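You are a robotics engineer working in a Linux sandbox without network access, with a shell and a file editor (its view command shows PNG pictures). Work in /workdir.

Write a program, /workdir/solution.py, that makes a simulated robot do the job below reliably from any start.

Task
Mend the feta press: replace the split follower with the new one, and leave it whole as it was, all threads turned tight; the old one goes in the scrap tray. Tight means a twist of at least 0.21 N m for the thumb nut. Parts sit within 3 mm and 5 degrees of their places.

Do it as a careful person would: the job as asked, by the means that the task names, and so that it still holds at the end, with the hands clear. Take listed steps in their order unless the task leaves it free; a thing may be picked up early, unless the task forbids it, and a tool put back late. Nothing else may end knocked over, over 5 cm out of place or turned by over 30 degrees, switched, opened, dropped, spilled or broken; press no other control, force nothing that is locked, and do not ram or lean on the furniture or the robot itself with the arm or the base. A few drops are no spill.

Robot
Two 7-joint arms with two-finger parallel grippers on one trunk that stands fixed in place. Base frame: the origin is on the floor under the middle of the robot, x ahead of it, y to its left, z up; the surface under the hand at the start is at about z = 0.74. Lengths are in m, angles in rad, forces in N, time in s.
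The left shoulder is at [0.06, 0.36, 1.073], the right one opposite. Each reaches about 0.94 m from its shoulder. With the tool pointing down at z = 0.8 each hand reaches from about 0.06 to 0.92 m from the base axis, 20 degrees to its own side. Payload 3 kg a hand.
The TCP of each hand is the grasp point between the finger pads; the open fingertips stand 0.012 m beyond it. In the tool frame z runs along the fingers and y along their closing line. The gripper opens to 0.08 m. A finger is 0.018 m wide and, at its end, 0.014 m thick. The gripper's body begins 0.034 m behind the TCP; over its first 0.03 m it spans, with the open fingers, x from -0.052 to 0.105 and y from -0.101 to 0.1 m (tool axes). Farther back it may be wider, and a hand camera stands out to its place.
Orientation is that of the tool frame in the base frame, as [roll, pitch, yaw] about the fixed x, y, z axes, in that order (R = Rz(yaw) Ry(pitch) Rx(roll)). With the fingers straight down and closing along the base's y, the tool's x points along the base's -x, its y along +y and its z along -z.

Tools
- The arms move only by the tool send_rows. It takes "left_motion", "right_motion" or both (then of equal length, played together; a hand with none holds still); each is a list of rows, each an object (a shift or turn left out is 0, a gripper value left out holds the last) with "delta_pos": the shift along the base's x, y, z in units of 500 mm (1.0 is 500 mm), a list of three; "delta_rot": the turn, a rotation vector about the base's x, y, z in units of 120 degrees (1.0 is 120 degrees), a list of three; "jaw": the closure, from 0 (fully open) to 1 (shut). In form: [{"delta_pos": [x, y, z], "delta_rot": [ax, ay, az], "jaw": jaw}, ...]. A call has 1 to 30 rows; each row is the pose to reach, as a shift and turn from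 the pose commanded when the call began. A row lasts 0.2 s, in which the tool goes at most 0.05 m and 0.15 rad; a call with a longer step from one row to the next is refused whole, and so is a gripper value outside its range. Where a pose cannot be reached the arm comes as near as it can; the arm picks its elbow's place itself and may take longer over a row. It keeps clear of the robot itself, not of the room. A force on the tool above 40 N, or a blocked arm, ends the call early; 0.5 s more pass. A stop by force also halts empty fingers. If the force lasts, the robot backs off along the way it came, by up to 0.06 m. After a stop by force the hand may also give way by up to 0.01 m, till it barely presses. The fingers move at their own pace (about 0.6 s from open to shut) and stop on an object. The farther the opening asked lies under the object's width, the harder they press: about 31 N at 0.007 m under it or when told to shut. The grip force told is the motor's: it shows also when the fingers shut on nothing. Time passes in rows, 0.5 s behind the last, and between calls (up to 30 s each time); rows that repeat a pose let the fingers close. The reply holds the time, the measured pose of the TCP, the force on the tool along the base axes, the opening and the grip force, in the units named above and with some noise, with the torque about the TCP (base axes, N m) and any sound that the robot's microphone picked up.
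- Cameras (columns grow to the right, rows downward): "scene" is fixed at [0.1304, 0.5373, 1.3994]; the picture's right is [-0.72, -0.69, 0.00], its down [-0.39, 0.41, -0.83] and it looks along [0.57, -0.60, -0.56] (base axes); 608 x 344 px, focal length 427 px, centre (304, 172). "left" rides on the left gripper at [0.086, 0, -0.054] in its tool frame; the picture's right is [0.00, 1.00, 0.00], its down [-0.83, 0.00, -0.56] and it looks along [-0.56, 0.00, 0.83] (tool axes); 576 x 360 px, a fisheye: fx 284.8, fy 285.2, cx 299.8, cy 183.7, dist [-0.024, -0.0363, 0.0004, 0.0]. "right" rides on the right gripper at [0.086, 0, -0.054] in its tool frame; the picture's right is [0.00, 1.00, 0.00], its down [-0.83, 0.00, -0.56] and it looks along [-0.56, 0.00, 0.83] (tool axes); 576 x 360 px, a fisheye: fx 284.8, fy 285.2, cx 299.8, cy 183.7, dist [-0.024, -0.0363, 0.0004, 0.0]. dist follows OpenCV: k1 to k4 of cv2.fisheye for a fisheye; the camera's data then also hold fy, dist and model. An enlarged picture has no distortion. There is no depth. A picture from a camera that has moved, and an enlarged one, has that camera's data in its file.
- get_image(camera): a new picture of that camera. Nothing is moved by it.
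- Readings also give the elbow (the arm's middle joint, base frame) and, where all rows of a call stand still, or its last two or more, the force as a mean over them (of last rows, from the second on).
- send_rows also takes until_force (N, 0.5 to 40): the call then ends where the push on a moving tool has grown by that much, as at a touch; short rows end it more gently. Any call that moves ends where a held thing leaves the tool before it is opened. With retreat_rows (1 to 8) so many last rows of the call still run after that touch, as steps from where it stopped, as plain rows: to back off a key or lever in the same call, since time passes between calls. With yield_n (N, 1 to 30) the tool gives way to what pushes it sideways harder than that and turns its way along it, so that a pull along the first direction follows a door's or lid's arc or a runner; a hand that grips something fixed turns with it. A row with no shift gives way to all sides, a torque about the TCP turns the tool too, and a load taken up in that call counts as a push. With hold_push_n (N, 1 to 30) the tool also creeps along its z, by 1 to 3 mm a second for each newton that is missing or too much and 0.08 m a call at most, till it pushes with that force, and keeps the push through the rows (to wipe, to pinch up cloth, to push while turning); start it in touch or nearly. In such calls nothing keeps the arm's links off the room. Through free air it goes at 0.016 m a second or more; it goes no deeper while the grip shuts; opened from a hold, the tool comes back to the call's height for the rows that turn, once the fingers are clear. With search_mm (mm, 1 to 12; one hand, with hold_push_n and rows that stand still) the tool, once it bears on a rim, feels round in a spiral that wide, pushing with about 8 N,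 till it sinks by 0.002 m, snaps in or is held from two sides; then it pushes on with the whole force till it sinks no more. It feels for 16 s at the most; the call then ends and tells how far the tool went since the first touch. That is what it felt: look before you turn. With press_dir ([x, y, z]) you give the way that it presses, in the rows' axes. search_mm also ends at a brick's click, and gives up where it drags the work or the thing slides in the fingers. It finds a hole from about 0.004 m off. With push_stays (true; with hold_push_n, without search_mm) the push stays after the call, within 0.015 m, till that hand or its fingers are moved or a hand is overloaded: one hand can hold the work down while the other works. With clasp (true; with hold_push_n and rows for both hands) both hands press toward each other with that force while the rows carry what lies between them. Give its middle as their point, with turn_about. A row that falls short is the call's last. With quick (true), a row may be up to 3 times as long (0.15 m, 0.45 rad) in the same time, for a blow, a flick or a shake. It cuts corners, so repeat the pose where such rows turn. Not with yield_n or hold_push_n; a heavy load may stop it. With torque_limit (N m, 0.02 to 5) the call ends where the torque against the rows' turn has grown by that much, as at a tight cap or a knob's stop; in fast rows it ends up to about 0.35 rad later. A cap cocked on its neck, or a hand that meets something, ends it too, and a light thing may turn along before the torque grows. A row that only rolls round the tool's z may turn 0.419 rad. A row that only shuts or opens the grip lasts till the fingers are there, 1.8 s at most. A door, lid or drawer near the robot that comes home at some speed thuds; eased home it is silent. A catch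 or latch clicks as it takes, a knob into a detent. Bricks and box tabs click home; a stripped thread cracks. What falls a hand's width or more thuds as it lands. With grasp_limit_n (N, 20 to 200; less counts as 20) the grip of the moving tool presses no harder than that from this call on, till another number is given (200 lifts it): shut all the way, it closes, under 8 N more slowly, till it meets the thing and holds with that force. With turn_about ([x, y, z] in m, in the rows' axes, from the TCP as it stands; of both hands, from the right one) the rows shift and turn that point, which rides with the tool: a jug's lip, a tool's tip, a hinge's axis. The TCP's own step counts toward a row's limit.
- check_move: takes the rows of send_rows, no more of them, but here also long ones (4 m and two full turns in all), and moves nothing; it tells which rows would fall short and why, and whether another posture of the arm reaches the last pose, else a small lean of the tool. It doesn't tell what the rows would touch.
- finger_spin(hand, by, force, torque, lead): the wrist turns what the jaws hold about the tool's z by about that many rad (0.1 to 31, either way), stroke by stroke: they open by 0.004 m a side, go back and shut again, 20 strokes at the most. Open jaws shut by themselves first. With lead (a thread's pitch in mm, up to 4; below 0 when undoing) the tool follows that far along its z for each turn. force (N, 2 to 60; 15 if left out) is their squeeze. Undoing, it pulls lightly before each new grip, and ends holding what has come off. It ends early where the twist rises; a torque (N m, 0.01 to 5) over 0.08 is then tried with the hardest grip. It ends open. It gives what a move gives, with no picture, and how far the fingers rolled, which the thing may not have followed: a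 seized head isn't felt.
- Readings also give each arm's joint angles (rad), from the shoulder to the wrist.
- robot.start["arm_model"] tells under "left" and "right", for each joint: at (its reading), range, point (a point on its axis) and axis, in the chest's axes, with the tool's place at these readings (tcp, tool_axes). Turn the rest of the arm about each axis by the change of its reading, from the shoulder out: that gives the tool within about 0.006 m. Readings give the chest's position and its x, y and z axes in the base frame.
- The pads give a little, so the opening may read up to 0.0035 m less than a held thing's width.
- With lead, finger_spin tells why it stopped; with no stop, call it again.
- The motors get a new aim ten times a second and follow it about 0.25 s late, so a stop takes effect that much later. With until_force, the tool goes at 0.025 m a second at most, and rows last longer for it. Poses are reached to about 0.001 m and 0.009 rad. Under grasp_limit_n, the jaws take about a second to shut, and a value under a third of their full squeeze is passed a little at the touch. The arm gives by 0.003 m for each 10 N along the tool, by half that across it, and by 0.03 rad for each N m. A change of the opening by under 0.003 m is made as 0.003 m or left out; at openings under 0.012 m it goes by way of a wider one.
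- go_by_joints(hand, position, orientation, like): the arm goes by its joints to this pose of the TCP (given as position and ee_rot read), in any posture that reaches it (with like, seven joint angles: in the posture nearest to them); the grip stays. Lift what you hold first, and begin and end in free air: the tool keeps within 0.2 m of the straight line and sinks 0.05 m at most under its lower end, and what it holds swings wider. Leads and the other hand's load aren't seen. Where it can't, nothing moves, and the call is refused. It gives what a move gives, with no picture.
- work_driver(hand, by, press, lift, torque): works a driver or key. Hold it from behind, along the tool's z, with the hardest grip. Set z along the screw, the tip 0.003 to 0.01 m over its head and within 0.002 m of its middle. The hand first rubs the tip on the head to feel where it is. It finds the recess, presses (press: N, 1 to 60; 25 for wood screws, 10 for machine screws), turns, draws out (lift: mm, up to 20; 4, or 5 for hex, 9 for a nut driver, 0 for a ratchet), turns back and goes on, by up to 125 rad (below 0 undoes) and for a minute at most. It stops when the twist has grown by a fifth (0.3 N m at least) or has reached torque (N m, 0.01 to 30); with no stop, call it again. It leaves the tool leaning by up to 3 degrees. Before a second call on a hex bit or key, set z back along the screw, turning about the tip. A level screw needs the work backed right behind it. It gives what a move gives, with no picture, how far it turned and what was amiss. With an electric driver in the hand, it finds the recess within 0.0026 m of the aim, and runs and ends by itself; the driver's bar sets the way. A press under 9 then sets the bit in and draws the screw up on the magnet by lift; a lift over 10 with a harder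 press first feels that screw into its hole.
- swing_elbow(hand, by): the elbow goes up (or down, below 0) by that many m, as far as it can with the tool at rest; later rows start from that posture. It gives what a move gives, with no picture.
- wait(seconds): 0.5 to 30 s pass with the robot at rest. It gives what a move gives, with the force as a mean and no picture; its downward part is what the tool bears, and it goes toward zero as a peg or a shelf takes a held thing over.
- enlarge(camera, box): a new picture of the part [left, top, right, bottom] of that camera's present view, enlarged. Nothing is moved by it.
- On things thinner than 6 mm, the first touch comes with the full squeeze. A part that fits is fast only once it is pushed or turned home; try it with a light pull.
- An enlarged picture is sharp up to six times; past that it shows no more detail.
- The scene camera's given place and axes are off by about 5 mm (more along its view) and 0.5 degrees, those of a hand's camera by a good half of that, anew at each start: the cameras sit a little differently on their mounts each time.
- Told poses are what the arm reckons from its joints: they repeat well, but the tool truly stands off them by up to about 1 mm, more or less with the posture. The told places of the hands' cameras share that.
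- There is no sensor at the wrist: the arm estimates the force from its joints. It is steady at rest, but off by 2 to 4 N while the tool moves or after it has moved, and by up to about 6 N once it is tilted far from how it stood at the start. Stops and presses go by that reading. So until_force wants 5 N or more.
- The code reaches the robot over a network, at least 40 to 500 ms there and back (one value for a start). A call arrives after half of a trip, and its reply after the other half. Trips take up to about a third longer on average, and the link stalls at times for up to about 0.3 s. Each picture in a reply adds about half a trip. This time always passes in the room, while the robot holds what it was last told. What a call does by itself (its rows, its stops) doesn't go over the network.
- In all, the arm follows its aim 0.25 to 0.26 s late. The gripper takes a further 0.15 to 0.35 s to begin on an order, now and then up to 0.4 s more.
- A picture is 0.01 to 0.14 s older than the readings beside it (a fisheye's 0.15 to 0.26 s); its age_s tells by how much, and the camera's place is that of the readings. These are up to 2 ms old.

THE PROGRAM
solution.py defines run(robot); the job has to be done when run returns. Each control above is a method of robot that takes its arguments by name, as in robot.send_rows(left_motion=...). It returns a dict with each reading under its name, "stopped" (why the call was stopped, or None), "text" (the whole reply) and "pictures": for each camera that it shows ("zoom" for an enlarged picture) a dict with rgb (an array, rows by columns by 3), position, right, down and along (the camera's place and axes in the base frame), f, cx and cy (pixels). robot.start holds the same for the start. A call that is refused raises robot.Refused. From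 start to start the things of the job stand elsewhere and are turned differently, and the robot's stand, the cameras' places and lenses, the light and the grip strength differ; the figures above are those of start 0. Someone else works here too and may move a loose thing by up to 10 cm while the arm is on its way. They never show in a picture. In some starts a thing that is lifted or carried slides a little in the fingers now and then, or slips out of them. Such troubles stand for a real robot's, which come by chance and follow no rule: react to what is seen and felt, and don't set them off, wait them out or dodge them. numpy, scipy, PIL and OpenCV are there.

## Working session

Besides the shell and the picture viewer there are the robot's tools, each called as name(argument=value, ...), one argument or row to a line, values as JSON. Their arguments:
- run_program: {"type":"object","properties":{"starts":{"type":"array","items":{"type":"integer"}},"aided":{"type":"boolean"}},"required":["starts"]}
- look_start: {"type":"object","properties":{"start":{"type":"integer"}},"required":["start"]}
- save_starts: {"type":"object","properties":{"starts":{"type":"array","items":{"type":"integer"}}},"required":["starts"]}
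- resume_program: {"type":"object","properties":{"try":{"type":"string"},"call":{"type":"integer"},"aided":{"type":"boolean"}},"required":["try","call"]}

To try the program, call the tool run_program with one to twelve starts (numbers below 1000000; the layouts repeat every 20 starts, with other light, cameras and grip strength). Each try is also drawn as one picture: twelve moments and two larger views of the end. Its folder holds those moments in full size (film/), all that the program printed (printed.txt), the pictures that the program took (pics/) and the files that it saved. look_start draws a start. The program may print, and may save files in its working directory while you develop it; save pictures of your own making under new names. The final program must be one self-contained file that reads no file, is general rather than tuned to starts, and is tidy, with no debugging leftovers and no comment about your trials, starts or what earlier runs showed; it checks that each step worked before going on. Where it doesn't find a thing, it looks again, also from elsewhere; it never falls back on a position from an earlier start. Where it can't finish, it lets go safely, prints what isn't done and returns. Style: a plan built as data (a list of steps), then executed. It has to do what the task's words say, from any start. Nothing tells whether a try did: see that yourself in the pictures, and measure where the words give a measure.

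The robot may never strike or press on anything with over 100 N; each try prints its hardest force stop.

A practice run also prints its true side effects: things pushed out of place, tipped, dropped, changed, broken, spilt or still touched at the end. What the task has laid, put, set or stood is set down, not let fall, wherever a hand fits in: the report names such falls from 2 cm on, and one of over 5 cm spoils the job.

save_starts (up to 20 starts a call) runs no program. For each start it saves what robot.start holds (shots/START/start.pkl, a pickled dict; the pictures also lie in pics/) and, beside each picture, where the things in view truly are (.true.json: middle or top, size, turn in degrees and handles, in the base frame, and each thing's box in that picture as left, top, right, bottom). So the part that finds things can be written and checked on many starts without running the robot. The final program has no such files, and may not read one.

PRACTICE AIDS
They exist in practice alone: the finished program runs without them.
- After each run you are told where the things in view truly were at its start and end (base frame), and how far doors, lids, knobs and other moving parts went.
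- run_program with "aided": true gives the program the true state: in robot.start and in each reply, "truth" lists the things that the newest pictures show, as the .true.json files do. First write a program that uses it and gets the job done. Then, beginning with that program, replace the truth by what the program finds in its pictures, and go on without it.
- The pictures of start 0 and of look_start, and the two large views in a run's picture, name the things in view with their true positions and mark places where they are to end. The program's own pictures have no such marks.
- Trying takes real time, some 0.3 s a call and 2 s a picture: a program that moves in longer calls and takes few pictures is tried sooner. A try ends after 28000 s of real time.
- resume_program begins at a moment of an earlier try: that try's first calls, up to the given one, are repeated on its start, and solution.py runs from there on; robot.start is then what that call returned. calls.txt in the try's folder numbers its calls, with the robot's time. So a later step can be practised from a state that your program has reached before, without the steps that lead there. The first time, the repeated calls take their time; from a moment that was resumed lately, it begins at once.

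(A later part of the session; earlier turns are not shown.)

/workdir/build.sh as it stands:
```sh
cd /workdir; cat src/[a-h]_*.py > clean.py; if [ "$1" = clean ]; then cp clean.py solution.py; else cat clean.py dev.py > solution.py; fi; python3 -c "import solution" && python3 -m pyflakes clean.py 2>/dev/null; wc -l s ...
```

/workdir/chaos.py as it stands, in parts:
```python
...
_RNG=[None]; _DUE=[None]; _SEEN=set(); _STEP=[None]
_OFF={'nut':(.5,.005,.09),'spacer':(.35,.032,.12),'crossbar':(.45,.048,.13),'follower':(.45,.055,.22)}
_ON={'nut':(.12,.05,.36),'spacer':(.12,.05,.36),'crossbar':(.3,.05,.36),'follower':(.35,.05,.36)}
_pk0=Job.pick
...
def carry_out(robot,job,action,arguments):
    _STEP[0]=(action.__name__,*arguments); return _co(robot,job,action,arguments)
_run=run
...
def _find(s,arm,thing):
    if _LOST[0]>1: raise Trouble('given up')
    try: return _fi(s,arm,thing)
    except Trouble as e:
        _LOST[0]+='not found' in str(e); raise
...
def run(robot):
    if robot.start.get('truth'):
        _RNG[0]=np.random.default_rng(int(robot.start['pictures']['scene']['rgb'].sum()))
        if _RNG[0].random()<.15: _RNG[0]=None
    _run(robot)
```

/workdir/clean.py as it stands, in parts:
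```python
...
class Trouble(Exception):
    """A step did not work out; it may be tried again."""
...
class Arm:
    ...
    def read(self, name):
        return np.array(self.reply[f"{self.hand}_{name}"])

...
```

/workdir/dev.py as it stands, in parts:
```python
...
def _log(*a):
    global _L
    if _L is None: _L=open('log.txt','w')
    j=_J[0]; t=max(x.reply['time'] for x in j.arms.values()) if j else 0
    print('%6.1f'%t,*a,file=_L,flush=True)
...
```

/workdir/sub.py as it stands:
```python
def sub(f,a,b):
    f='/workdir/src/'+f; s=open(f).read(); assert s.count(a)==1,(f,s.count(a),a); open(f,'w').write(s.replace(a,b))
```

```bash
cd /workdir && sed -n 1,340p src/g_job.py
```

```text
# ---------------------------------------------------------------- the work

PITCH = 1.25 * MM
STROKE = 5 * np.pi / 4
NUT_OPENING = NUT.width + 12 * MM
TIGHT = 0.21
TOUCH = 6
HOOP_PLAY = 1.1 * MM
SHOVE = 0.05
YAWS = np.arange(-3.6, 1.75, 0.1)
LEANS = (-0.45, -0.2, 0.0, 0.25, 0.5, 0.65, 0.8, 0.95, 1.1)
BAR_HOLDS = MM * np.array([0, -15, 15, -30, 30, -45, 45, -60, 60, -80, 80])
FALLEN_HOLDS = MM * np.array([0, -5, 5])
SETTING_LEANS = (-0.45, 0.8)
CALIBRATION_VIEWS = [(2.1, 0.025, 0), (0.7, 0.025, 0), (-0.7, 0.025, 0), (-2.1, 0.025, 0),
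                     (-1.0, 0.08, 0.04), (1.0, 0.14, -0.04)]
LOOKOUTS = [(0, 0, 0), (0, 0, -1.6), (0, 0, 0.9), (0, 0, -3.0), (0, 1, 0), (0, -1, 0), (-1, 0, -1.6), (-1, 1, -1.6),
            (-1, -1, -1.6), (1, 0, 0), (1, 1, 0), (1, -1, 0), (0, 2, 0), (0, -2, 0), (-2, 0, -2.4)]
PROBES = [(0, 0), (-1, 0), (1, 0), (0, 1), (0, -1), (0, 0), (-2, 0), (2, 0),
          (1.4, 1.4), (-1.4, -1.4), (1.4, -1.4), (-1.4, 1.4)]


class Job:
    def __init__(self, robot):
        self.scene = Scene()
        self.arms = {hand: Arm(robot, hand) for hand in SIDES}
        self.arm = self.arms["left"]
        self.blocked_places, self.failed_poses = [], []

    # -------- getting about

    def cruise(self, arm):
        """The least height of the TCP at which the hand and its load pass over everything."""
        return self.scene.top + 0.02 + max(FINGERTIP, arm.held.kind.grip if arm.held else 0)

    def climb(self, arm, height=None):
        """Go up to cruising height, or to this one, by the way on which the hand has come."""
        way, height = self.scene.way_out(arm.aim), height or self.cruise(arm)
        if way is not UP and arm.aim.p[2] < self.scene.top - 0.1:
            arm.go(arm.aim.shifted(0.04 * way), step=0.01)
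        stopped = arm.aim.p[2] < height - MM and arm.go(Pose(at_height(arm.aim.p, height), arm.aim.R))
        if stopped and arm.aim.p[2] < self.scene.top:
            raise Trouble(f"the {arm.hand} hand was stopped on its way up: {stopped}")

    def travel(self, arm, target, opening=None):
        """Go up, across and down to the target."""
        turning = np.linalg.norm(rotvec(target.R @ arm.aim.R.T)) > 0.1
        if turning or gap(arm.aim.p, target.p) > 0.015:
            self.climb(arm)
            if target.p[2] < self.cruise(arm) - MM:
                arm.move(Pose(at_height(target.p, self.cruise(arm)), target.R), opening)
                opening = None
        arm.move(target, opening)

    def rest(self, arm):
        home = Pose(np.array([0.42, arm.side * 0.46, 1.05]), down())
        if arm.strained:
            self.climb(arm, home.p[2])
            arm.unwind(home)
        elif gap(arm.aim.p, home.p) > 0.01:
            self.travel(arm, home)

    def use(self, arm):
        """Make room for this arm."""
        for other in self.arms.values():
            if other is not arm:
                self.rest(other)
        self.arm = arm
        return arm

    def nearest(self, *points):
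        return min(self.arms.values(), key=lambda arm: max(arm.stretch(point) for point in points))

    # -------- choosing how to hold the hand

    @staticmethod
    def wide(thing):
        """The opening at which the fingers go round the thing; where it has fallen there may be little room."""
        width = BAR.height if thing.kind is BAR and thing.pose.tilt > ON_ITS_SIDE else thing.kind.width
        return width + (0.012 if thing.fell and thing.kind is not FOLLOWER else 0.02)

    def room(self, thing, tool, shut=False):
        """How far the hand, shut or open for this thing, stays from all others on its way to this pose."""
        points, way = tool(hand_points(0.0 if shut else self.wide(thing))), self.scene.way_out(tool)
        if way is UP:
            return self.scene.clearance(points, thing)
        *run_in, start = [points + share * thing.kind.standoff * way for share in (0, 0.5, 1)]
        return min(self.scene.clearance(np.vstack(run_in), thing, False), self.scene.clearance(start, thing))

    def merit(self, arm, thing, tool, shut=False):
        """How well the hand works at this pose: with room round it, its wrist in reach and not wound up."""
        room, yaw = self.room(thing, tool, shut), arm.side * heading(tool)
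        wound = 1.05 + 0.7 * (tool.R[2, 0] > 0.2) < yaw < 2.6
        strain = max(0.0, gap(tool(-0.2 * UP), arm.shoulder) - REACH) + wound
        strain += tool(hand_points(0))[:, 2].min() < TABLE
        failures = sum(gap(tool.p, failed.p) < 0.02 and tool.p[2] < failed.p[2] + 5 * MM
                       and np.trace(tool.R @ failed.R.T) > 1 + 2 * np.cos(0.3) for failed in self.failed_poses)
        return (50 * min(room, 0.002) + 10 * min(room, 0.005) + min(room, 0.02)
                - 0.003 * abs(yaw) - 10 * strain - 0.1 * failures)

    def grip_pose(self, thing, yaw, lean=0.0, ledge=0.0, along=0.0):
        """The tool's pose, near this yaw, for holding the thing with the fingertips over the ground and a ledge on it.

        Long things are taken across. along: how far from the thing's middle it is taken.
        """
        lengthwise = turn(yaw)[:, 0] if thing.kind.small else thing.pose.R[:, 1 if thing.kind is BAR else 2]
        if np.hypot(*lengthwise[:2]) > TOPPLED:
            yaw += wrap(np.arctan2(lengthwise[1], lengthwise[0]) - yaw, np.pi)
        point = thing.pose(thing.kind.hold(down(yaw).T @ thing.pose.R)[0] * UP) + along * lengthwise
        lowest = self.scene.floor(point, thing) + ledge + skimming(lean)
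        return Pose(at_height(point, max(point[2], lowest)), down(yaw, lean))

    def best_grip(self, arm, thing):
        """The attitude to take the thing at: low, midway, square and along its axis, as far as there is room."""
        def merit(attitude):
            tool = self.grip_pose(thing, *attitude)
            _, across, inward = np.arccos(np.clip(-thing.pose.R[:, 2] @ tool.R, -1, 1))
            askew = inward + abs(np.sin(2 * across)) * (thing.pose.tilt > TOPPLED)
            return self.merit(arm, thing, tool) - 0.1 * askew - np.abs(attitude) @ [0, 0.01, 15, 1]

        yaws = np.unique([round(heading(self.grip_pose(thing, arm.side * yaw)), 4) for yaw in YAWS])
        leans, ledges = ([0.0], [0.0]) if thing.seated else (LEANS, [0.0, BOARD.height])
        holds = BAR_HOLDS if thing.kind is BAR and not thing.seated else FALLEN_HOLDS if thing.fell else [0.0]
        return max(grid(yaws, leans, ledges, holds), key=merit)

    @staticmethod
    def carrying(arm, place, yaw):
        """The tool's pose, near this yaw, that stands the held thing at the place, as upright as the hand can."""
        kind, rotation = arm.held.kind, down(yaw)
        x, y, z = arm.grip.R[:, 2] if abs(arm.grip.R[1, 2]) < 0.7 else -arm.grip.R[:, 0]
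        if z > 0 or np.hypot(x, y) > (0.005 if kind is BAR else 0.025):
            lean = np.clip(np.arctan2(x, -z), *SETTING_LEANS)
            rotation = rotation @ spin([-np.clip(y, -0.15, 0.15), 0, 0]) @ spin([0, lean, 0])
        if kind is BAR:
            rotation = turn(wrap(place.yaw - Pose(place.p, rotation @ arm.grip.R).yaw, np.pi)) @ rotation
        return Pose(place.p + kind.shape.depth(rotation @ arm.grip.R) * UP - rotation @ arm.grip.p, rotation)

    def best_yaw(self, arm, place):
        """The yaw at which to put the held thing at the place."""
        tools = [self.carrying(arm, place, yaw) for yaw in arm.side * YAWS]
        return heading(max(tools, key=lambda tool: self.merit(arm, arm.held, tool)))

    # -------- finding things

    def find(self, arm, thing):
        """Look for a thing that isn't where it was thought to be, from one place after another."""
        scene = self.scene
        if thing.seated:
            self.find(arm, scene.base)
            if scene.gauge(arm, thing, reach=0.025) or thing.name not in scene.parts:
                return
        behind = -0.03 if arm.held and arm.held.kind is FOLLOWER else 0.06
        last, reach = thing.pose, 0.18 if thing.tumbled else 0.13
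        for ahead, aside, wound in LOOKOUTS:
            centre, yaw = last.p + 0.16 * np.array([ahead, aside, 0]), arm.side * wound
            lookout = arm.within_reach(at_height(centre - turn(yaw)[:, 0] * behind, self.cruise(arm) + 0.06))
            self.travel(arm, Pose(lookout, down(yaw)), None if arm.held else FULL_OPENING)
            if scene.seek(arm, thing, centre, reach, last.yaw) and (not thing.astray or self.verify(arm, thing)):
                thing.seated = False
                return
            thing.pose = last
        thing.astray, thing.doubts = True, []
        raise Trouble(f"the {thing.name} was not found")

    def verify(self, arm, thing):
        """Is the fallen thing at the same place when it is seen from nearer by?"""
        middle = thing.middle
        self.hover(arm, at_height(middle, self.scene.top), [-0.03, 0, 0.04], arm.yaw)
        return self.scene.identify(arm, thing, thing.pose) and gap(middle, thing.middle) < 0.01

    def stays(self, arm, thing):
        """Look at the thing: is it still where the hand is making for?"""
        before = thing.pose.p
        if not self.scene.gauge(arm, thing):
            if thing.astray:
                thing.doubts.append(thing.middle)
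                self.failed_poses.append(Pose(thing.middle + 0.02 * UP, arm.aim.R))
            self.find(arm, thing)
            return False
        return gap(before, thing.pose.p) < 4 * MM

    def hover(self, arm, point, offset, yaw):
        """Go to where the point lies at this offset in the tool's frame, as nearly as the arm reaches."""
        self.travel(arm, Pose(arm.within_reach(point - down(yaw) @ offset), down(yaw)))

    def sight(self, arm, thing, offset, yaw):
        """Measure a thing with its top at this offset from the tool, until it keeps its place."""
        for _ in range(5):
            self.hover(arm, thing.pose(thing.kind.height * UP), offset, yaw)
            if self.stays(arm, thing):
                return thing.pose.p
        raise Trouble(f"the {thing.name} could not be measured")

    # -------- taking and setting down

    def creep(self, arm, target, opening):
        """Come down to the target from cruising height, feeling the way; returns why the hand stopped short."""
        self.climb(arm)
        return (arm.go(Pose(at_height(target.p, self.cruise(arm)), target.R), opening)
                or arm.go(target, step=0.005, until_force=10))

    def approach(self, arm, thing):
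        """Bring the open fingers round the thing, following it if it has been moved."""
        for count in range(6):
            if arm.stretch(thing.pose.p) > REACH + 0.02:
                raise Trouble(f"the {thing.name} is out of the {arm.hand} hand's reach")
            attitude = self.best_grip(arm, thing)
            tool = self.grip_pose(thing, *attitude)
            room, failures = self.room(thing, tool), sum(gap(tool.p, other.p) < 0.02 for other in self.failed_poses)
            if thing.fell and (room < 0 or failures > 1) and count % 3 < 2 and self.shove(arm, thing):
                continue
            over, stopped = tool.shifted(thing.kind.standoff * self.scene.way_out(tool)), None
            if thing.astray or room < 3 * MM:
                stopped = self.creep(arm, over, self.wide(thing))
            else:
                self.travel(arm, over, self.wide(thing))
            if not stopped and not self.stays(arm, thing):
                continue
            if stopped or arm.go(self.grip_pose(thing, *attitude), step=0.005, until_force=8):
                self.failed_poses.append(tool)
            elif self.stays(arm, thing):
                return arm.settle(self.grip_pose(thing, *attitude), 0.6 * MM)
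            self.climb(arm)
        raise Trouble(f"the fingers did not get round the {thing.name}")

    def pushes(self, arm, thing):
        """The ways to push the thing over free ground with the shut fingertips: merit, starting pose and shift."""
        scene, middle = self.scene, thing.middle
        floor, body = scene.floor(middle, thing), thing.pose(thing.kind.shape.points)
        lengthwise = at_height((scene.base if thing.kind.small else thing).pose.R[:, 1], 0)
        for angle in np.arange(0, 2 * np.pi, np.pi / (8 if thing.kind.small else 2)):
            way = turn(angle) @ lengthwise
            ahead = [scene.clearance(body[body[:, 2] > floor + 3 * MM] + share * SHOVE * way, thing, False)
                     for share in (0.3, 0.6, 1.0)]
            for yaw, lean in grid(arm.side * YAWS[::2], LEANS[:-2]) if min(ahead) > -2 * MM else ():
                start = Pose(at_height(middle, floor + skimming(lean)), down(yaw, lean))
                hand = start(hand_points(0.0))
                front = (hand[hand[:, 2] < body[:, 2].max() + 2 * MM] @ way).max()
                start = start.shifted(((body @ way).min() - front - 3 * MM) * way)
                if scene.way_out(start) @ way < 0.1:
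                    merits = [self.merit(arm, thing, start.shifted(share * SHOVE * way), True) for share in (0, 0.5, 1)]
                    yield min(merits) + 2 * min(ahead[-1], 0.02), start, SHOVE * way

    def shove(self, arm, thing):
        """Push a fallen thing that the fingers cannot get round toward open ground; returns whether there was a way."""
        merit, start, shift = max(self.pushes(arm, thing), key=lambda push: push[0], default=(0, None, None))
        if merit < 0.05 or thing.kind is FOLLOWER:
            return False
        self.failed_poses.append(start)
        over = start.shifted(thing.kind.standoff * self.scene.way_out(start))
        if not (self.creep(arm, over, 0.0) or arm.go(start, step=0.005, until_force=8)):
            arm.go(start.shifted(shift), step=3 * MM, until_force=8)
            arm.go(arm.aim.shifted(-0.1 * shift))
        self.find(arm, thing)
        return True

    @staticmethod
    def grasp(arm, thing):
        """Shut the fingers on the thing; returns its pose in the tool."""
        arm.fingers(0, grasp_limit_n=200)
        grip = arm.tool.inverse() * thing.pose
        height, width = thing.kind.hold(grip.R)
        if abs(arm.opening - width) > (14 if thing.astray and thing.kind.small else 4) * MM or arm.opening < 0.012:
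            raise Trouble(f"the fingers missed the {thing.name}")
        return grip.shifted([0, -grip(height * UP)[1], 0])

    def pick(self, arm, thing):
        """Take the thing and lift it clear."""
        fitted = gap(thing.pose.p, self.scene.landing_of(thing).p) < 0.01
        if fitted and thing.kind is NUT:
            arm.grip = self.unscrew(arm, thing)
        else:
            self.approach(arm, thing)
            arm.grip = self.grasp(arm, thing)
        arm.held = thing
        thing.seated, thing.astray, thing.fell, thing.doubts = False, False, False, []
        if fitted:
            arm.rise(max(0.0, self.entry(thing) + 0.008 - (arm.tool * arm.grip).p[2]), step=0.006)
        arm.move(arm.aim.shifted(0.015 * self.scene.way_out(arm.aim)), step=0.01)
        self.check_hold(arm)

    def check_hold(self, arm):
        if not self.scene.gauge_held(arm):
            arm.pause()
            raise Trouble(f"the {arm.held.name} is not in the hand as it should be")

    @staticmethod
    def lower(arm, target, step=2 * MM, force=TOUCH, beyond=3 * MM):
        """Lower the held thing until it bears; returns how far above the target that was."""
        arm.go(target.shifted(-beyond * UP), step=step, until_force=force)
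        return arm.tool.p[2] - target.p[2]

    def release(self, arm):
        thing, arm.held = arm.held, None
        thing.pose, thing.astray = arm.tool * arm.grip, True
        arm.fingers(self.wide(thing) - 4 * MM)
        arm.rise(thing.kind.standoff, step=0.02)

    @staticmethod
    def topple(arm, bar):
        """Push over the bar that stands on its narrow side, with one of the open fingers near its upper edge."""
        arm.move(Pose(bar.middle + (8 * MM + FINGERTIP) * UP, arm.aim.R), 0.05, step=0.01)
        arm.go(arm.aim.shifted(0.04 * arm.aim.R[:, 1]), step=3 * MM, until_force=10)

    def set_down(self, arm, place):
        thing, yaw = arm.held, self.best_yaw(arm, place)
        self.travel(arm, self.carrying(arm, place, yaw).shifted(0.03 * UP))
        self.scene.gauge_held(arm)
        target = self.carrying(arm, place, yaw)
        arm.go(target.shifted(8 * MM * UP), step=0.005, until_force=8)
        if not any(self.lower(arm, target) < 5 * MM for _ in range(2)):
            self.blocked_places.append(place.p)
            raise Trouble(f"something is in the way under the {thing.name}")
        self.release(arm)
        if thing.kind is BAR and thing.pose.tilt > ON_ITS_SIDE:
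            self.topple(arm, thing)
        if thing.pose.tilt > TOPPLED or not self.scene.gauge(arm, thing):
            raise Trouble(f"the {thing.name} is not yet seen to stand upright")
        thing.astray = False

    def berth(self, arm):
        """A free place for the held thing on the table in front of the board."""
        thing, board = arm.held, self.scene.board.pose
        front = BOARD.shape.solids[0].half[0] + 0.04 + np.min(thing.kind.shape.solids[0].half)
        wish = np.clip(board.inverse()(self.scene.base.pose.p)[1] + thing.berth, -0.3, 0.34)
        outline = thing.kind.shape.outline(Pose(np.zeros(3)), -UP)[0]
        for nearer, aside in sorted(grid(np.arange(0, 0.11, 0.02), np.arange(-0.3, 0.31, 0.02)), key=np.linalg.norm):
            place = board * Pose(np.array([-front - nearer, wish + aside, 0.0]))
            if (arm.stretch(place.p) < REACH - 0.02 and all(gap(place.p, p) > 0.05 for p in self.blocked_places)
                    and self.scene.clearance(place(outline), thing) > 0.03
                    and self.room(thing, self.carrying(arm, place, self.best_yaw(arm, place))) > 0.012):
                return place
        raise Trouble(f"there is no free place for the {thing.name}")

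    def fetch(self, thing, goal):
        """Get the thing squarely into a hand that reaches the goal, by way of the table if need be."""
        for _ in range(3):
            arm = self.nearest(thing.pose.p, goal)
```

```bash
cd /workdir && sed -n 340,660p src/g_job.py
```

```text
            arm = self.nearest(thing.pose.p, goal)
            if max(arm.stretch(thing.pose.p), arm.stretch(goal)) > REACH:
                arm, thing.berth = self.nearest(thing.pose.p), 0.0
            self.pick(self.use(arm), thing)
            if arm.stretch(goal) <= REACH and arm.grip.tilt > np.pi - 0.15 and abs(arm.grip.p[0]) < 0.012:
                return arm
            self.set_down(arm, self.berth(arm))
        raise Trouble(f"the {thing.name} cannot be brought to its place")

    # -------- fitting parts

    def entry(self, thing):
        """The height at which the part's foot meets the hoop or the studs."""
        return self.scene.base.pose.p[2] + (self.scene.hoop.seat[2] + HOOP.height if thing.kind is FOLLOWER
                                            else BASE.height)

    def measure_base(self, arm, offsets, yaw):
        """Fix the press's pose by its two studs, each seen at its offset from the tool."""
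        scene = self.scene
        left, right = [self.sight(arm, stud, offset, yaw) for stud, offset in zip(scene.studs.values(), offsets)]
        if abs(gap(left, right) - 2 * STUD_SPAN * MM) > 2.5 * MM:
            raise Trouble("the press was moved between the looks at its studs")
        scene.put(scene.base, Pose(at_height((left + right) / 2, scene.base.pose.p[2]),
                                   turn(np.arctan2(right[0] - left[0], left[1] - right[1]))))

    def measure_seat(self, arm, thing, yaw):
        """Where the held part has to go, from a look at the hoop or the studs beside it."""
        scene, above = self.scene, self.cruise(arm) - self.entry(thing)
        if thing.kind is FOLLOWER:
            return Pose(self.sight(arm, scene.hoop, [0.05, 0, above], yaw))
        if thing.kind is BAR:
            self.measure_base(arm, [[0.03, np.sign(down(yaw)[0, 1]) * 0.045, above]] * 2, yaw)
            return scene.seat_of(thing)
        stud = min(scene.studs.values(), key=lambda stud: gap(stud.seat, thing.seat))
        tip = self.sight(arm, stud, [0, 0, thing.kind.grip + 0.022], yaw)
        return Pose(at_height(tip, scene.landing_of(thing).p[2]))

    def insert(self, arm, seat, yaw):
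        """Lower the held part into its seat; where it lands on the rim, try a little to the side."""
        thing = arm.held
        depth = self.entry(thing) - seat.p[2]
        for probe in PROBES:
            self.check_hold(arm)
            target = self.carrying(arm, seat.shifted(turn(yaw) @ [*probe, 0] * 1.2 * MM), yaw)
            over = target.shifted((depth + 3 * MM) * UP)
            if gap(arm.aim.p, over.p) > 5 * MM:
                arm.move(Pose(at_height(over.p, arm.aim.p[2]), over.R))
            arm.settle(over)
            arm.go(target.shifted(max(0, depth - 8 * MM) * UP), step=MM, until_force=TOUCH)
            left = arm.tool.p[2] - target.p[2]
            for force in (TOUCH, 10):
                if 2 * MM < left < depth - 2.5 * MM:
                    left = self.lower(arm, target, 3 * MM, force, 0.0 if thing.kind is SPACER else 3 * MM)
            if left <= 2 * MM:
                return
            arm.move(Pose(at_height(arm.aim.p, over.p[2]), arm.aim.R), step=0.006)
        raise Trouble(f"the {thing.name} does not go into its place")

    def misses(self, arm, follower, facing):
        """How far the follower and the hoop stand off the base's middle, seen from its front (1) or back (-1)."""
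        scene = self.scene
        offsets = [[0.03, facing * side * STUD_SPAN * MM, 0.08] for side in SIDES.values()]
        self.measure_base(arm, offsets, scene.base.pose.yaw + np.pi * (facing < 0))
        if not (scene.gauge(arm, scene.hoop, reach=0.025) and scene.gauge(arm, follower, scene.hoop.pose)):
            follower.seated, follower.astray = False, True
            raise Trouble(f"the {follower.name} is not seen in the hoop")
        return [at_height(part.pose.p - scene.base.pose.p, 0) for part in (follower, scene.hoop)]

    def nudge(self, arm, follower, miss, hoop_miss):
        """Slide the follower back by its miss, by way of the point at which it draws the hoop back by the hoop's."""
        self.approach(arm, follower)
        middle, grip = follower.pose.p - miss, self.grasp(arm, follower)
        centred = arm.tool.shifted(at_height(middle - (arm.tool * grip).p, 0))
        arm.go(centred, step=2 * MM, until_force=10)
        arm.settle(centred.shifted(-HOOP_PLAY * hoop_miss / max(MM, np.linalg.norm(hoop_miss))))
        arm.settle(centred)
        arm.fingers(self.wide(follower))
        arm.rise(0.04, step=0.02)

    # -------- turning nuts

    def ring(self, arm, nut, wound):
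        """Stand the open fingers round the nut, the wrist wound so far from its middle; returns the nut's rise.

        Small misses are left alone, since the loose press would follow every correction.
        """
        for _ in range(4):
            if gap(arm.tool.p, nut.pose.p) > 5 * MM or arm.tool.p[2] > nut.pose.p[2] + 0.025:
                self.approach(arm, nut)
            if arm.roll(arm.middle_yaw + wound - arm.yaw, opening=NUT_OPENING):
                raise Trouble(f"the hand was stopped while going round the {nut.name}")
            if self.stays(arm, nut):
                miss = nut.pose(NUT.grip * UP) - arm.tool.p
                if np.linalg.norm(miss) > 2.2 * MM:
                    arm.move(arm.aim.shifted(0.7 * miss))
                return nut.pose.p[2] - self.scene.seat_of(nut).p[2]
        raise Trouble(f"the {nut.name} does not keep its place")

    @staticmethod
    def stroke(arm, by, opening=None, **options):
        """Turn the nut, following the thread."""
        return arm.roll(by, by * PITCH / (2 * np.pi), opening, **options)

    @staticmethod
    def unclasp(arm):
        """Open the fingers round the nut, and shift the hand the way that the nut drew it."""
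        drawn = arm.read("force")
        arm.fingers(NUT_OPENING)
        pull = at_height(drawn - arm.read("force"), 0)
        if np.linalg.norm(pull) > 3:
            arm.move(arm.aim.shifted(np.clip(pull, -8, 8) * 0.25 * MM))

    def unscrew(self, arm, nut):
        """Turn the nut past the end of its thread, till a light pull finds it free; returns its pose in the tool."""
        spare = 0
        for _ in range(20):
            wound = -STROKE / 2 if spare > 0 else np.clip(-arm.middle_yaw, -1.0, 1.0)
            spare = 2 if self.ring(arm, nut, wound) < THREAD_LENGTH - 0.8 * MM else spare - 1
            grip = self.grasp(arm, nut)
            if spare < 0:
                gripped, slack = arm.aim, arm.steady("force")
                arm.rise(4 * MM, step=2 * MM)
                if slack - arm.steady("force") < 5:
                    return grip
                arm.move(gripped)
                spare = 1
            self.stroke(arm, STROKE / 2 - wound)
            self.unclasp(arm)
        raise Trouble(f"the {nut.name} does not come off its thread")

    def wring(self, arm):
        """Turn the nut on in small steps, till it bears twice the tight twist or its corners part the fingers.

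        Much more twist would turn the loose press along. Returns the twist that the nut bore at the end.
        """
        slack = arm.steady("wrist_torque")
        arm.fingers(0, grasp_limit_n=200)
        narrowest, twists = arm.opening, [0.0]
        for count in range(40):
            self.stroke(arm, -0.08 if twists[-1] < 1.5 * TIGHT else -0.04)
            twists.append(arm.read("wrist_torque")[2] - slack)
            narrowest = min(narrowest, arm.opening)
            if count and (np.mean(twists[-2:]) > 2 * TIGHT or arm.opening > narrowest + 0.45 * MM):
                break
        self.unclasp(arm)
        return np.mean(twists[-2:]) + (slack - arm.steady("wrist_torque")) / 2

    # -------- the steps of the plan

    def survey(self):
        scene = self.scene
        for spread, height in ((0.2, 1.1), (0.16, 1.2), (0.3, 1.05)):
            for arm in self.arms.values():
                self.travel(arm, Pose(np.array([0.45, arm.side * spread, height]), down()), FULL_OPENING)
            for arm in self.arms.values():
                if scene.board.pose is None:
                    scene.seek(arm, scene.board, np.array([0.62, 0, TABLE]), (0.14, 0.26), spread=0.25)
            if scene.board.pose is None:
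                continue
            wanted = [(scene.base, "left right", (0.1, 0.25)), (scene.tray, "left right", (0.13, 0.35)),
                      (scene.parts["new follower"], "right left", (0.15, 0.35))]
            for thing, hands, reach in wanted:
                for hand in hands.split():
                    if thing.pose is None:
                        scene.seek(self.arms[hand], thing, scene.board.pose.p, reach, scene.board.pose.yaw)
            if all(thing.pose is not None for thing, _, _ in wanted):
                return
        raise Trouble("the board, the press, the tray and the new follower were not all found")

    def calibrate(self, hand):
        """Find how the hand's camera sits on its mount, from views all round the nearer nut."""
        arm, nut = self.use(self.arms[hand]), self.scene.parts[f"{hand} nut"]
        self.sight(arm, nut, [0, 0, 0.04], 0.0)
        middle, crown = arm.middle_yaw, NUT.height * UP
        views, crowns = [], []
        for wound, height, aside in CALIBRATION_VIEWS:
            rotation = down(middle + wound)
            arm.move(Pose(nut.pose.p + crown - rotation @ [0, aside, height], rotation))
            seen = self.scene.measure(arm, nut, [Pose(nut.pose.p)], [0.01, 0.01, 0.01, 0, 0, 0], 0.015)
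            if seen:
                views.append(seen[0])
                crowns.append(seen[1].pose.p + crown)
        if len(views) < len(CALIBRATION_VIEWS) - 1:
            raise Trouble(f"the {nut.name} was not seen from all sides")
        nut.pose = Pose(arm.calibrate(views, crowns, self.scene.seat_of(nut).p[2] + NUT.height) - crown)
        self.scene.gauge(arm, self.scene.base)

    def take_off(self, name):
        thing = self.scene.parts[name]
        if thing.seated:
            arm = self.use(self.nearest(thing.pose.p))
            self.pick(arm, thing)
            self.set_down(arm, self.berth(arm))

    def scrap(self, name):
        thing, tray = self.scene.parts[name], self.scene.tray
        arm = self.fetch(thing, tray.pose.p)
        self.sight(arm, tray, [0.04, 0, self.cruise(arm) - tray.pose.p[2] - TRAY.height], 0.0)
        self.set_down(arm, Pose(at_height(tray.pose.p, self.scene.floor(tray.pose.p, thing))))
        if not self.scene.gauge(arm, tray) or gap(tray.pose.p, thing.pose.p) > 0.022:
            raise Trouble(f"the {name} is not in the tray")

    def put_on(self, name):
        scene, thing = self.scene, self.scene.parts[name]
        if thing.seated:
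            return
        arm = self.fetch(thing, scene.seat_of(thing).p)
        yaw = self.best_yaw(arm, scene.seat_of(thing))
        self.insert(arm, self.measure_seat(arm, thing, yaw), yaw)
        self.release(arm)
        if not self.confirm_seat(arm, thing, thing.pose):
            raise Trouble(f"the {name} does not sit in its place")

    def confirm_seat(self, arm, thing, guess):
        """Look whether the part sits in its place on the press, and note it."""
        thing.seated = True
        thing.seated = self.scene.gauge(arm, thing, guess) and self.scene.sits(thing)
        thing.astray = not thing.seated
        return thing.seated

    def centre(self, name):
        """See that the follower and the loose hoop stand midway between the studs, or bring them there.

        They are seen from two opposite sides, so that what is left of the camera's error cancels.
        """
        follower = self.scene.parts[name]
        self.put_on(name)
        arm = self.use(self.nearest(follower.pose.p))
        for allowed in (1.1, 1.3, 1.6, 2.0, 2.5):
            misses = np.mean([self.misses(arm, follower, facing) for facing in (-1, 1)], 0)
            if np.linalg.norm(misses, axis=1).max() < allowed * MM:
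                return
            self.nudge(arm, follower, *misses)
        raise Trouble(f"the {name} does not stay in the middle of the base")

    def run_down(self, name, short):
        """Screw the nut on until it stands so far short of its seat, by its height and by the way it has come."""
        nut = self.scene.parts[name]
        self.put_on(name)
        arm = self.use(self.nearest(nut.pose.p))
        for count in range(16):
            rise = self.ring(arm, nut, STROKE / 2)
            nut.summit = max(nut.summit, rise)
            if count == 5 and nut.summit - rise < 1.5 * MM:
                nut.seated = False
                break
            to_go = rise - (nut.summit - THREAD_LENGTH) / 2
            by = (to_go - short) / PITCH * 2 * np.pi
            stopped = by > 0 and self.stroke(arm, -min(by, STROKE), 0, grasp_limit_n=30, torque_limit=0.5)
            self.unclasp(arm)
            if by < STROKE or (stopped and to_go < 2.5 * MM):
                return arm.rise(0.04)
        raise Trouble(f"the {name} does not run down its thread")

    def tighten(self, name):
        """Wring the nut until it has twice borne well over the twist that counts as tight."""
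        nut = self.scene.parts[name]
        arm, firm = self.use(self.nearest(nut.pose.p)), 0
        for count in range(12):
            self.ring(arm, nut, STROKE / 2 - 0.3 * (count % 3))
            firm += self.wring(arm) > 1.5 * TIGHT
            if firm == 2:
                return arm.rise(0.04)
        raise Trouble(f"the {name} does not get tight")

    def withdraw(self):
        for arm in self.arms.values():
            self.rest(arm)

    # -------- when a step fails

    def recover(self):
        """Get the working hand clear and empty, and stand up whatever has fallen."""
        arm = self.arm
        arm.pause()
        if not arm.held:
            if arm.read("grip_force") > 2:
                arm.fingers(max(arm.opening + 6 * MM, NUT_OPENING))
            self.climb(arm)
        if arm.strained:
            self.rest(arm)
        if arm.held:
            self.set_down(arm, self.berth(arm))
        for thing in self.scene.parts.values():
            if thing.astray:
                self.retrieve(thing)

    def retrieve(self, thing):
        """Find a part that is astray and set it aside, turning it toward upright as far as the hand can lean.

        It is left alone only if it proves to sit in its place and was set down there.
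        """
        scene, last = self.scene, thing.pose
        arm, landing = self.use(self.nearest(last.p)), scene.landing_of(thing)
        if gap(last.p, landing.p) < 0.1:
            self.hover(arm, at_height(landing.p, scene.top), [0, 0, 0.04], 0.0)
            if self.confirm_seat(arm, thing, landing) and not thing.fell:
                return
        if thing.pose is last:
            self.find(arm, thing)
            arm = self.use(self.nearest(thing.pose.p))
        self.pick(arm, thing)
        self.set_down(arm, self.berth(arm))

    def give_up(self):
        """Lower whatever the hand still holds until it bears, let go, and take the hands away."""
        arm = self.arm
        if arm.held:
            arm.go(Pose(at_height(arm.aim.p, TABLE), arm.aim.R), step=0.005, until_force=8)
            self.release(arm)
        self.withdraw()
```

```bash
cd /workdir && sh build.sh clean; awk 'length>120' clean.py; python3 -m pyflakes clean.py 2>&1 | head; timeout 500 python3 fake.py 2>&1 | tail -30
```

```text
1581 solution.py
python3.13: No module named pyflakes
t 1055 calls 481 pics 148 cpu 22 [304.6, 0.9, 0.0, 0.0, 0.0, 0.0, 0.0]
l left nut [0.39, 0.4] y-0.1 l0.0>y0.0; Trouble: the left nut has slipped from the left hand
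l left nut [0.39, 0.4] y2.7 l0.9>y0.0;   let go at tilt 100 -> 90
Trouble: the left nut is not yet seen to stand upright
l left nut [0.39, 0.4] y0.0 l0.6>y0.0;   let go at tilt 27 -> 0
Trouble: the left nut is not yet seen to stand upright
l left nut [0.39, 0.4] y0.0 l0.0>y0.0; l right nut [0.39, -0.08] y-0.0 l0.0>y0.0; l right spa [0.39, 0.0] y0.0 l0.0>y0.0; Trouble: the right spacer has slipped from the left hand
l right spa [0.39, 0.0] y0.3 l0.5>y0.0;   let go at tilt 36 -> 0
Trouble: the right spacer is not yet seen to stand upright
l right spa [0.39, 0.0] y0.0 l0.0>y0.0; l left spac [0.39, 0.32] y0.0 l0.0>y0.0; l crossbar [0.39, 0.16] y-1.4 l0.0>y-1.6; l split fol [0.61, 0.35] y0.0 l0.0>y0.3; The press has its new follower and is tight again; the split one is in the scrap tray.
t 1241 calls 560 pics 174 cpu 72 [191.0, 0.0, 0.0, 0.0, 0.0, 0.0, 0.0]
r left nut [0.4, 0.12] y0.1 l0.0>y-0.0; Trouble: the left nut has slipped from the right hand
r left nut [0.4, 0.12] y-0.2 l0.2>y-0.0; r right nut [0.4, -0.36] y0.1 l0.0>y-0.0; Trouble: the right nut has slipped from the right hand
r right nut [0.4, -0.36] y0.3 l0.5>y-0.0; r right spa [0.4, -0.28] y0.0 l0.0>y-0.0; r left spac [0.4, 0.04] y0.0 l0.0>y-0.0; r crossbar [0.4, -0.12] y1.9 l0.0>y1.6; Trouble: the crossbar has slipped from the right hand
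r crossbar [0.4, -0.12] y-0.6 l0.0>y1.6; l split fol [0.62, 0.11] y0.0 l0.0>y0.0; Trouble: the new follower has slipped from the right hand
r new follo [0.35, -0.44] y2.0 l1.1>y-0.0; The press has its new follower and is tight again; the split one is in the scrap tray.
t 1215 calls 547 pics 172 cpu 51 [241.6, 0.0, 0.0, 0.0, 0.0, 0.0, 0.0]
l left nut [0.49, 0.27] y-0.1 l0.0>y0.0; Trouble: the left nut has slipped from the left hand
Trouble: the fingers missed the left nut
Trouble: the fingers missed the left nut
Trouble: the fingers missed the left nut
Trouble: the fingers missed the left nut
Trouble: the fingers missed the left nut
Trouble: the fingers missed the left nut
Trouble: the fingers missed the left nut
Trouble: the fingers missed the left nut
Not done: unscrew the left thumb nut; unscrew the right thumb nut; take off the right spacer; take off the left spacer; take off the crossbar; put the split follower in the scrap tray; put the new follower in the hoop; centre the follower and the hoop on the base; put the crossbar back; put the left spacer back; put the right spacer back; screw on the right thumb nut; screw on the left thumb nut; tighten the left thumb nut; tighten the right thumb nut; take the hands away.
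t 466 calls 173 pics 63 cpu 82 [0.0, 251.1, 0.0, 0.0, 141.2, 0.0, 0.0]
l left nut [0.4, 0.38] y-0.1 l0.0>y0.0; l right nut [0.4, -0.1] y-0.1 l0.0>y0.0; l right spa [0.41, -0.02] y0.0 l0.0>y0.0; l left spac [0.41, 0.3] y0.0 l0.0>y0.0; l crossbar [0.38, 0.14] y-2.0 l0.0>y-1.6; l split fol [0.63, 0.33] y0.0 l0.0>y0.0; The press has its new follower and is tight again; the split one is in the scrap tray.
t 1029 calls 475 pics 148 cpu 15 [209.5, 0.0, 0.0, 0.0, 0.0, 0.0, 0.0]
```

```bash
cd /workdir && for d in runs/01[5-9]* runs/02*; do echo "$d $(stat -c %y $d | cut -c12-19) $(tail -1 $d/log.txt 2>/dev/null | cut -c1-8)"; done | tail -60; cat sub.py build.sh
```

```text
runs/015_start41 03:53:54 1245.7  
runs/016_start100 04:54:28  931.6  
runs/016_start101 04:45:48  759.7  
runs/016_start102 05:18:45 1823.2  
runs/016_start103 05:30:17 1951.2  
runs/016_start104 05:34:54 1753.9  
runs/016_start105 05:41:58 2257.2  
runs/016_start106 04:49:55  821.1  
runs/016_start107 04:51:03  858.7  
runs/016_start108 05:35:26 2001.0  
runs/016_start109 04:52:51  879.2  
runs/017_start110 07:49:25 2153.3  
runs/017_start111 07:21:31 1272.6  
runs/017_start112 07:25:34 1333.8  
runs/017_start113 07:19:44 1529.7  
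runs/017_start114 07:12:10 1344.8  
runs/017_start115 07:40:29 1815.6  
runs/017_start116 07:46:55 1919.5  
runs/017_start117 07:12:42 1075.3  
runs/017_start118 07:41:51 1899.5  
runs/017_start119 07:09:45 1216.3  
runs/017_start120 07:39:09 1861.0  
runs/017_start121 07:14:07 1082.3  
runs/018_start44 08:43:05 1240.0  
runs/018_start45 08:40:28 1134.3  
runs/018_start46 08:44:19 1194.3  
runs/018_start47 08:45:28 1276.5  
runs/018_start48 08:44:57 1167.9  
runs/018_start49 08:44:12 1158.7  
runs/018_start50 08:44:22 1249.3  
runs/018_start51 08:46:43 1400.5  
runs/018_start56 08:43:44 1177.7  
runs/018_start57 08:41:10 1097.7  
runs/018_start58 08:40:39 1089.5  
runs/018_start59 08:43:29 1196.8  
runs/019_start122 09:54:06 1625.3  
runs/019_start123 09:22:35  811.2  
runs/019_start124 09:41:59 1190.1  
runs/019_start125 09:32:38  942.0  
runs/019_start126 09:23:53  709.2  
runs/019_start127 09:36:37 1292.8  
runs/019_start128 09:55:28 1711.5  
runs/019_start129 09:43:04 1253.5  
runs/019_start130 09:48:26 1427.5  
runs/019_start131 09:56:45 2011.7  
runs/019_start132 09:49:55 1815.9  
runs/019_start133 09:34:58 1033.2  
runs/020_start0 10:03:40 
runs/021_start0 10:26:42 
runs/023_start125 11:16:36  922.8 T
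def sub(f,a,b):
    f='/workdir/src/'+f; s=open(f).read(); assert s.count(a)==1,(f,s.count(a),a); open(f,'w').write(s.replace(a,b))
cd /workdir; cat src/[a-h]_*.py > clean.py; if [ "$1" = clean ]; then cp clean.py solution.py; else cat clean.py dev.py > solution.py; fi; python3 -c "import solution" && python3 -m pyflakes clean.py 2>/dev/null; wc -l solution.py
```

```bash
cd /workdir && cat > p56.py <<'E'
from sub import sub
sub('g_job.py','''    @staticmethod
    def grasp(arm, thing):''','''    def grasp(self, arm, thing):''')
sub('g_job.py','''            raise Trouble(f"the fingers missed the {thing.name}")''','''            self.failed_poses += [arm.aim] * thing.astray
            raise Trouble(f"the fingers missed the {thing.name}")''')
E
PYTHONPATH=. python3 p56.py && sh build.sh && python3 - <<'E'
s=open('chaos.py').read()
s=s.replace("_OFF={'nut':(.5,.005,.09),'spacer':(.35,.032,.12),'crossbar':(.45,.048,.13),'follower':(.45,.055,.22)}","_OFF={'nut':(.75,.005,.075),'spacer':(.7,.032,.085),'crossbar':(.7,.048,.15),'follower':(.2,.055,.22)}")
s=s.replace("_ON={'nut':(.12,.05,.36),'spacer':(.12,.05,.36),'crossbar':(.3,.05,.36),'follower':(.35,.05,.36)}","_ON={'nut':(.1,.05,.36),'spacer':(.1,.05,.36),'crossbar':(.3,.05,.36),'follower':(.2,.05,.36)}")
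s=s.replace("    _STEP[0]=(action.__name__,*arguments); return","    if max(x.reply['time'] for x in job.arms.values())>1280 and _RNG[0] is not None: _log('CUT'); return False\n    _STEP[0]=(action.__name__,*arguments); return")
s=s.replace("    if _LOST[0]>1: raise","    if _LOST[0]>1 or max(x.reply['time'] for x in s.arms.values())>1500: raise")
s=s.replace("random()<.15","random()<.2")
open('drill.py','w').write(s)
E
cat clean.py dev.py drill.py > solution.py; python3 -c "import solution"
```

```text
1686 solution.py
```

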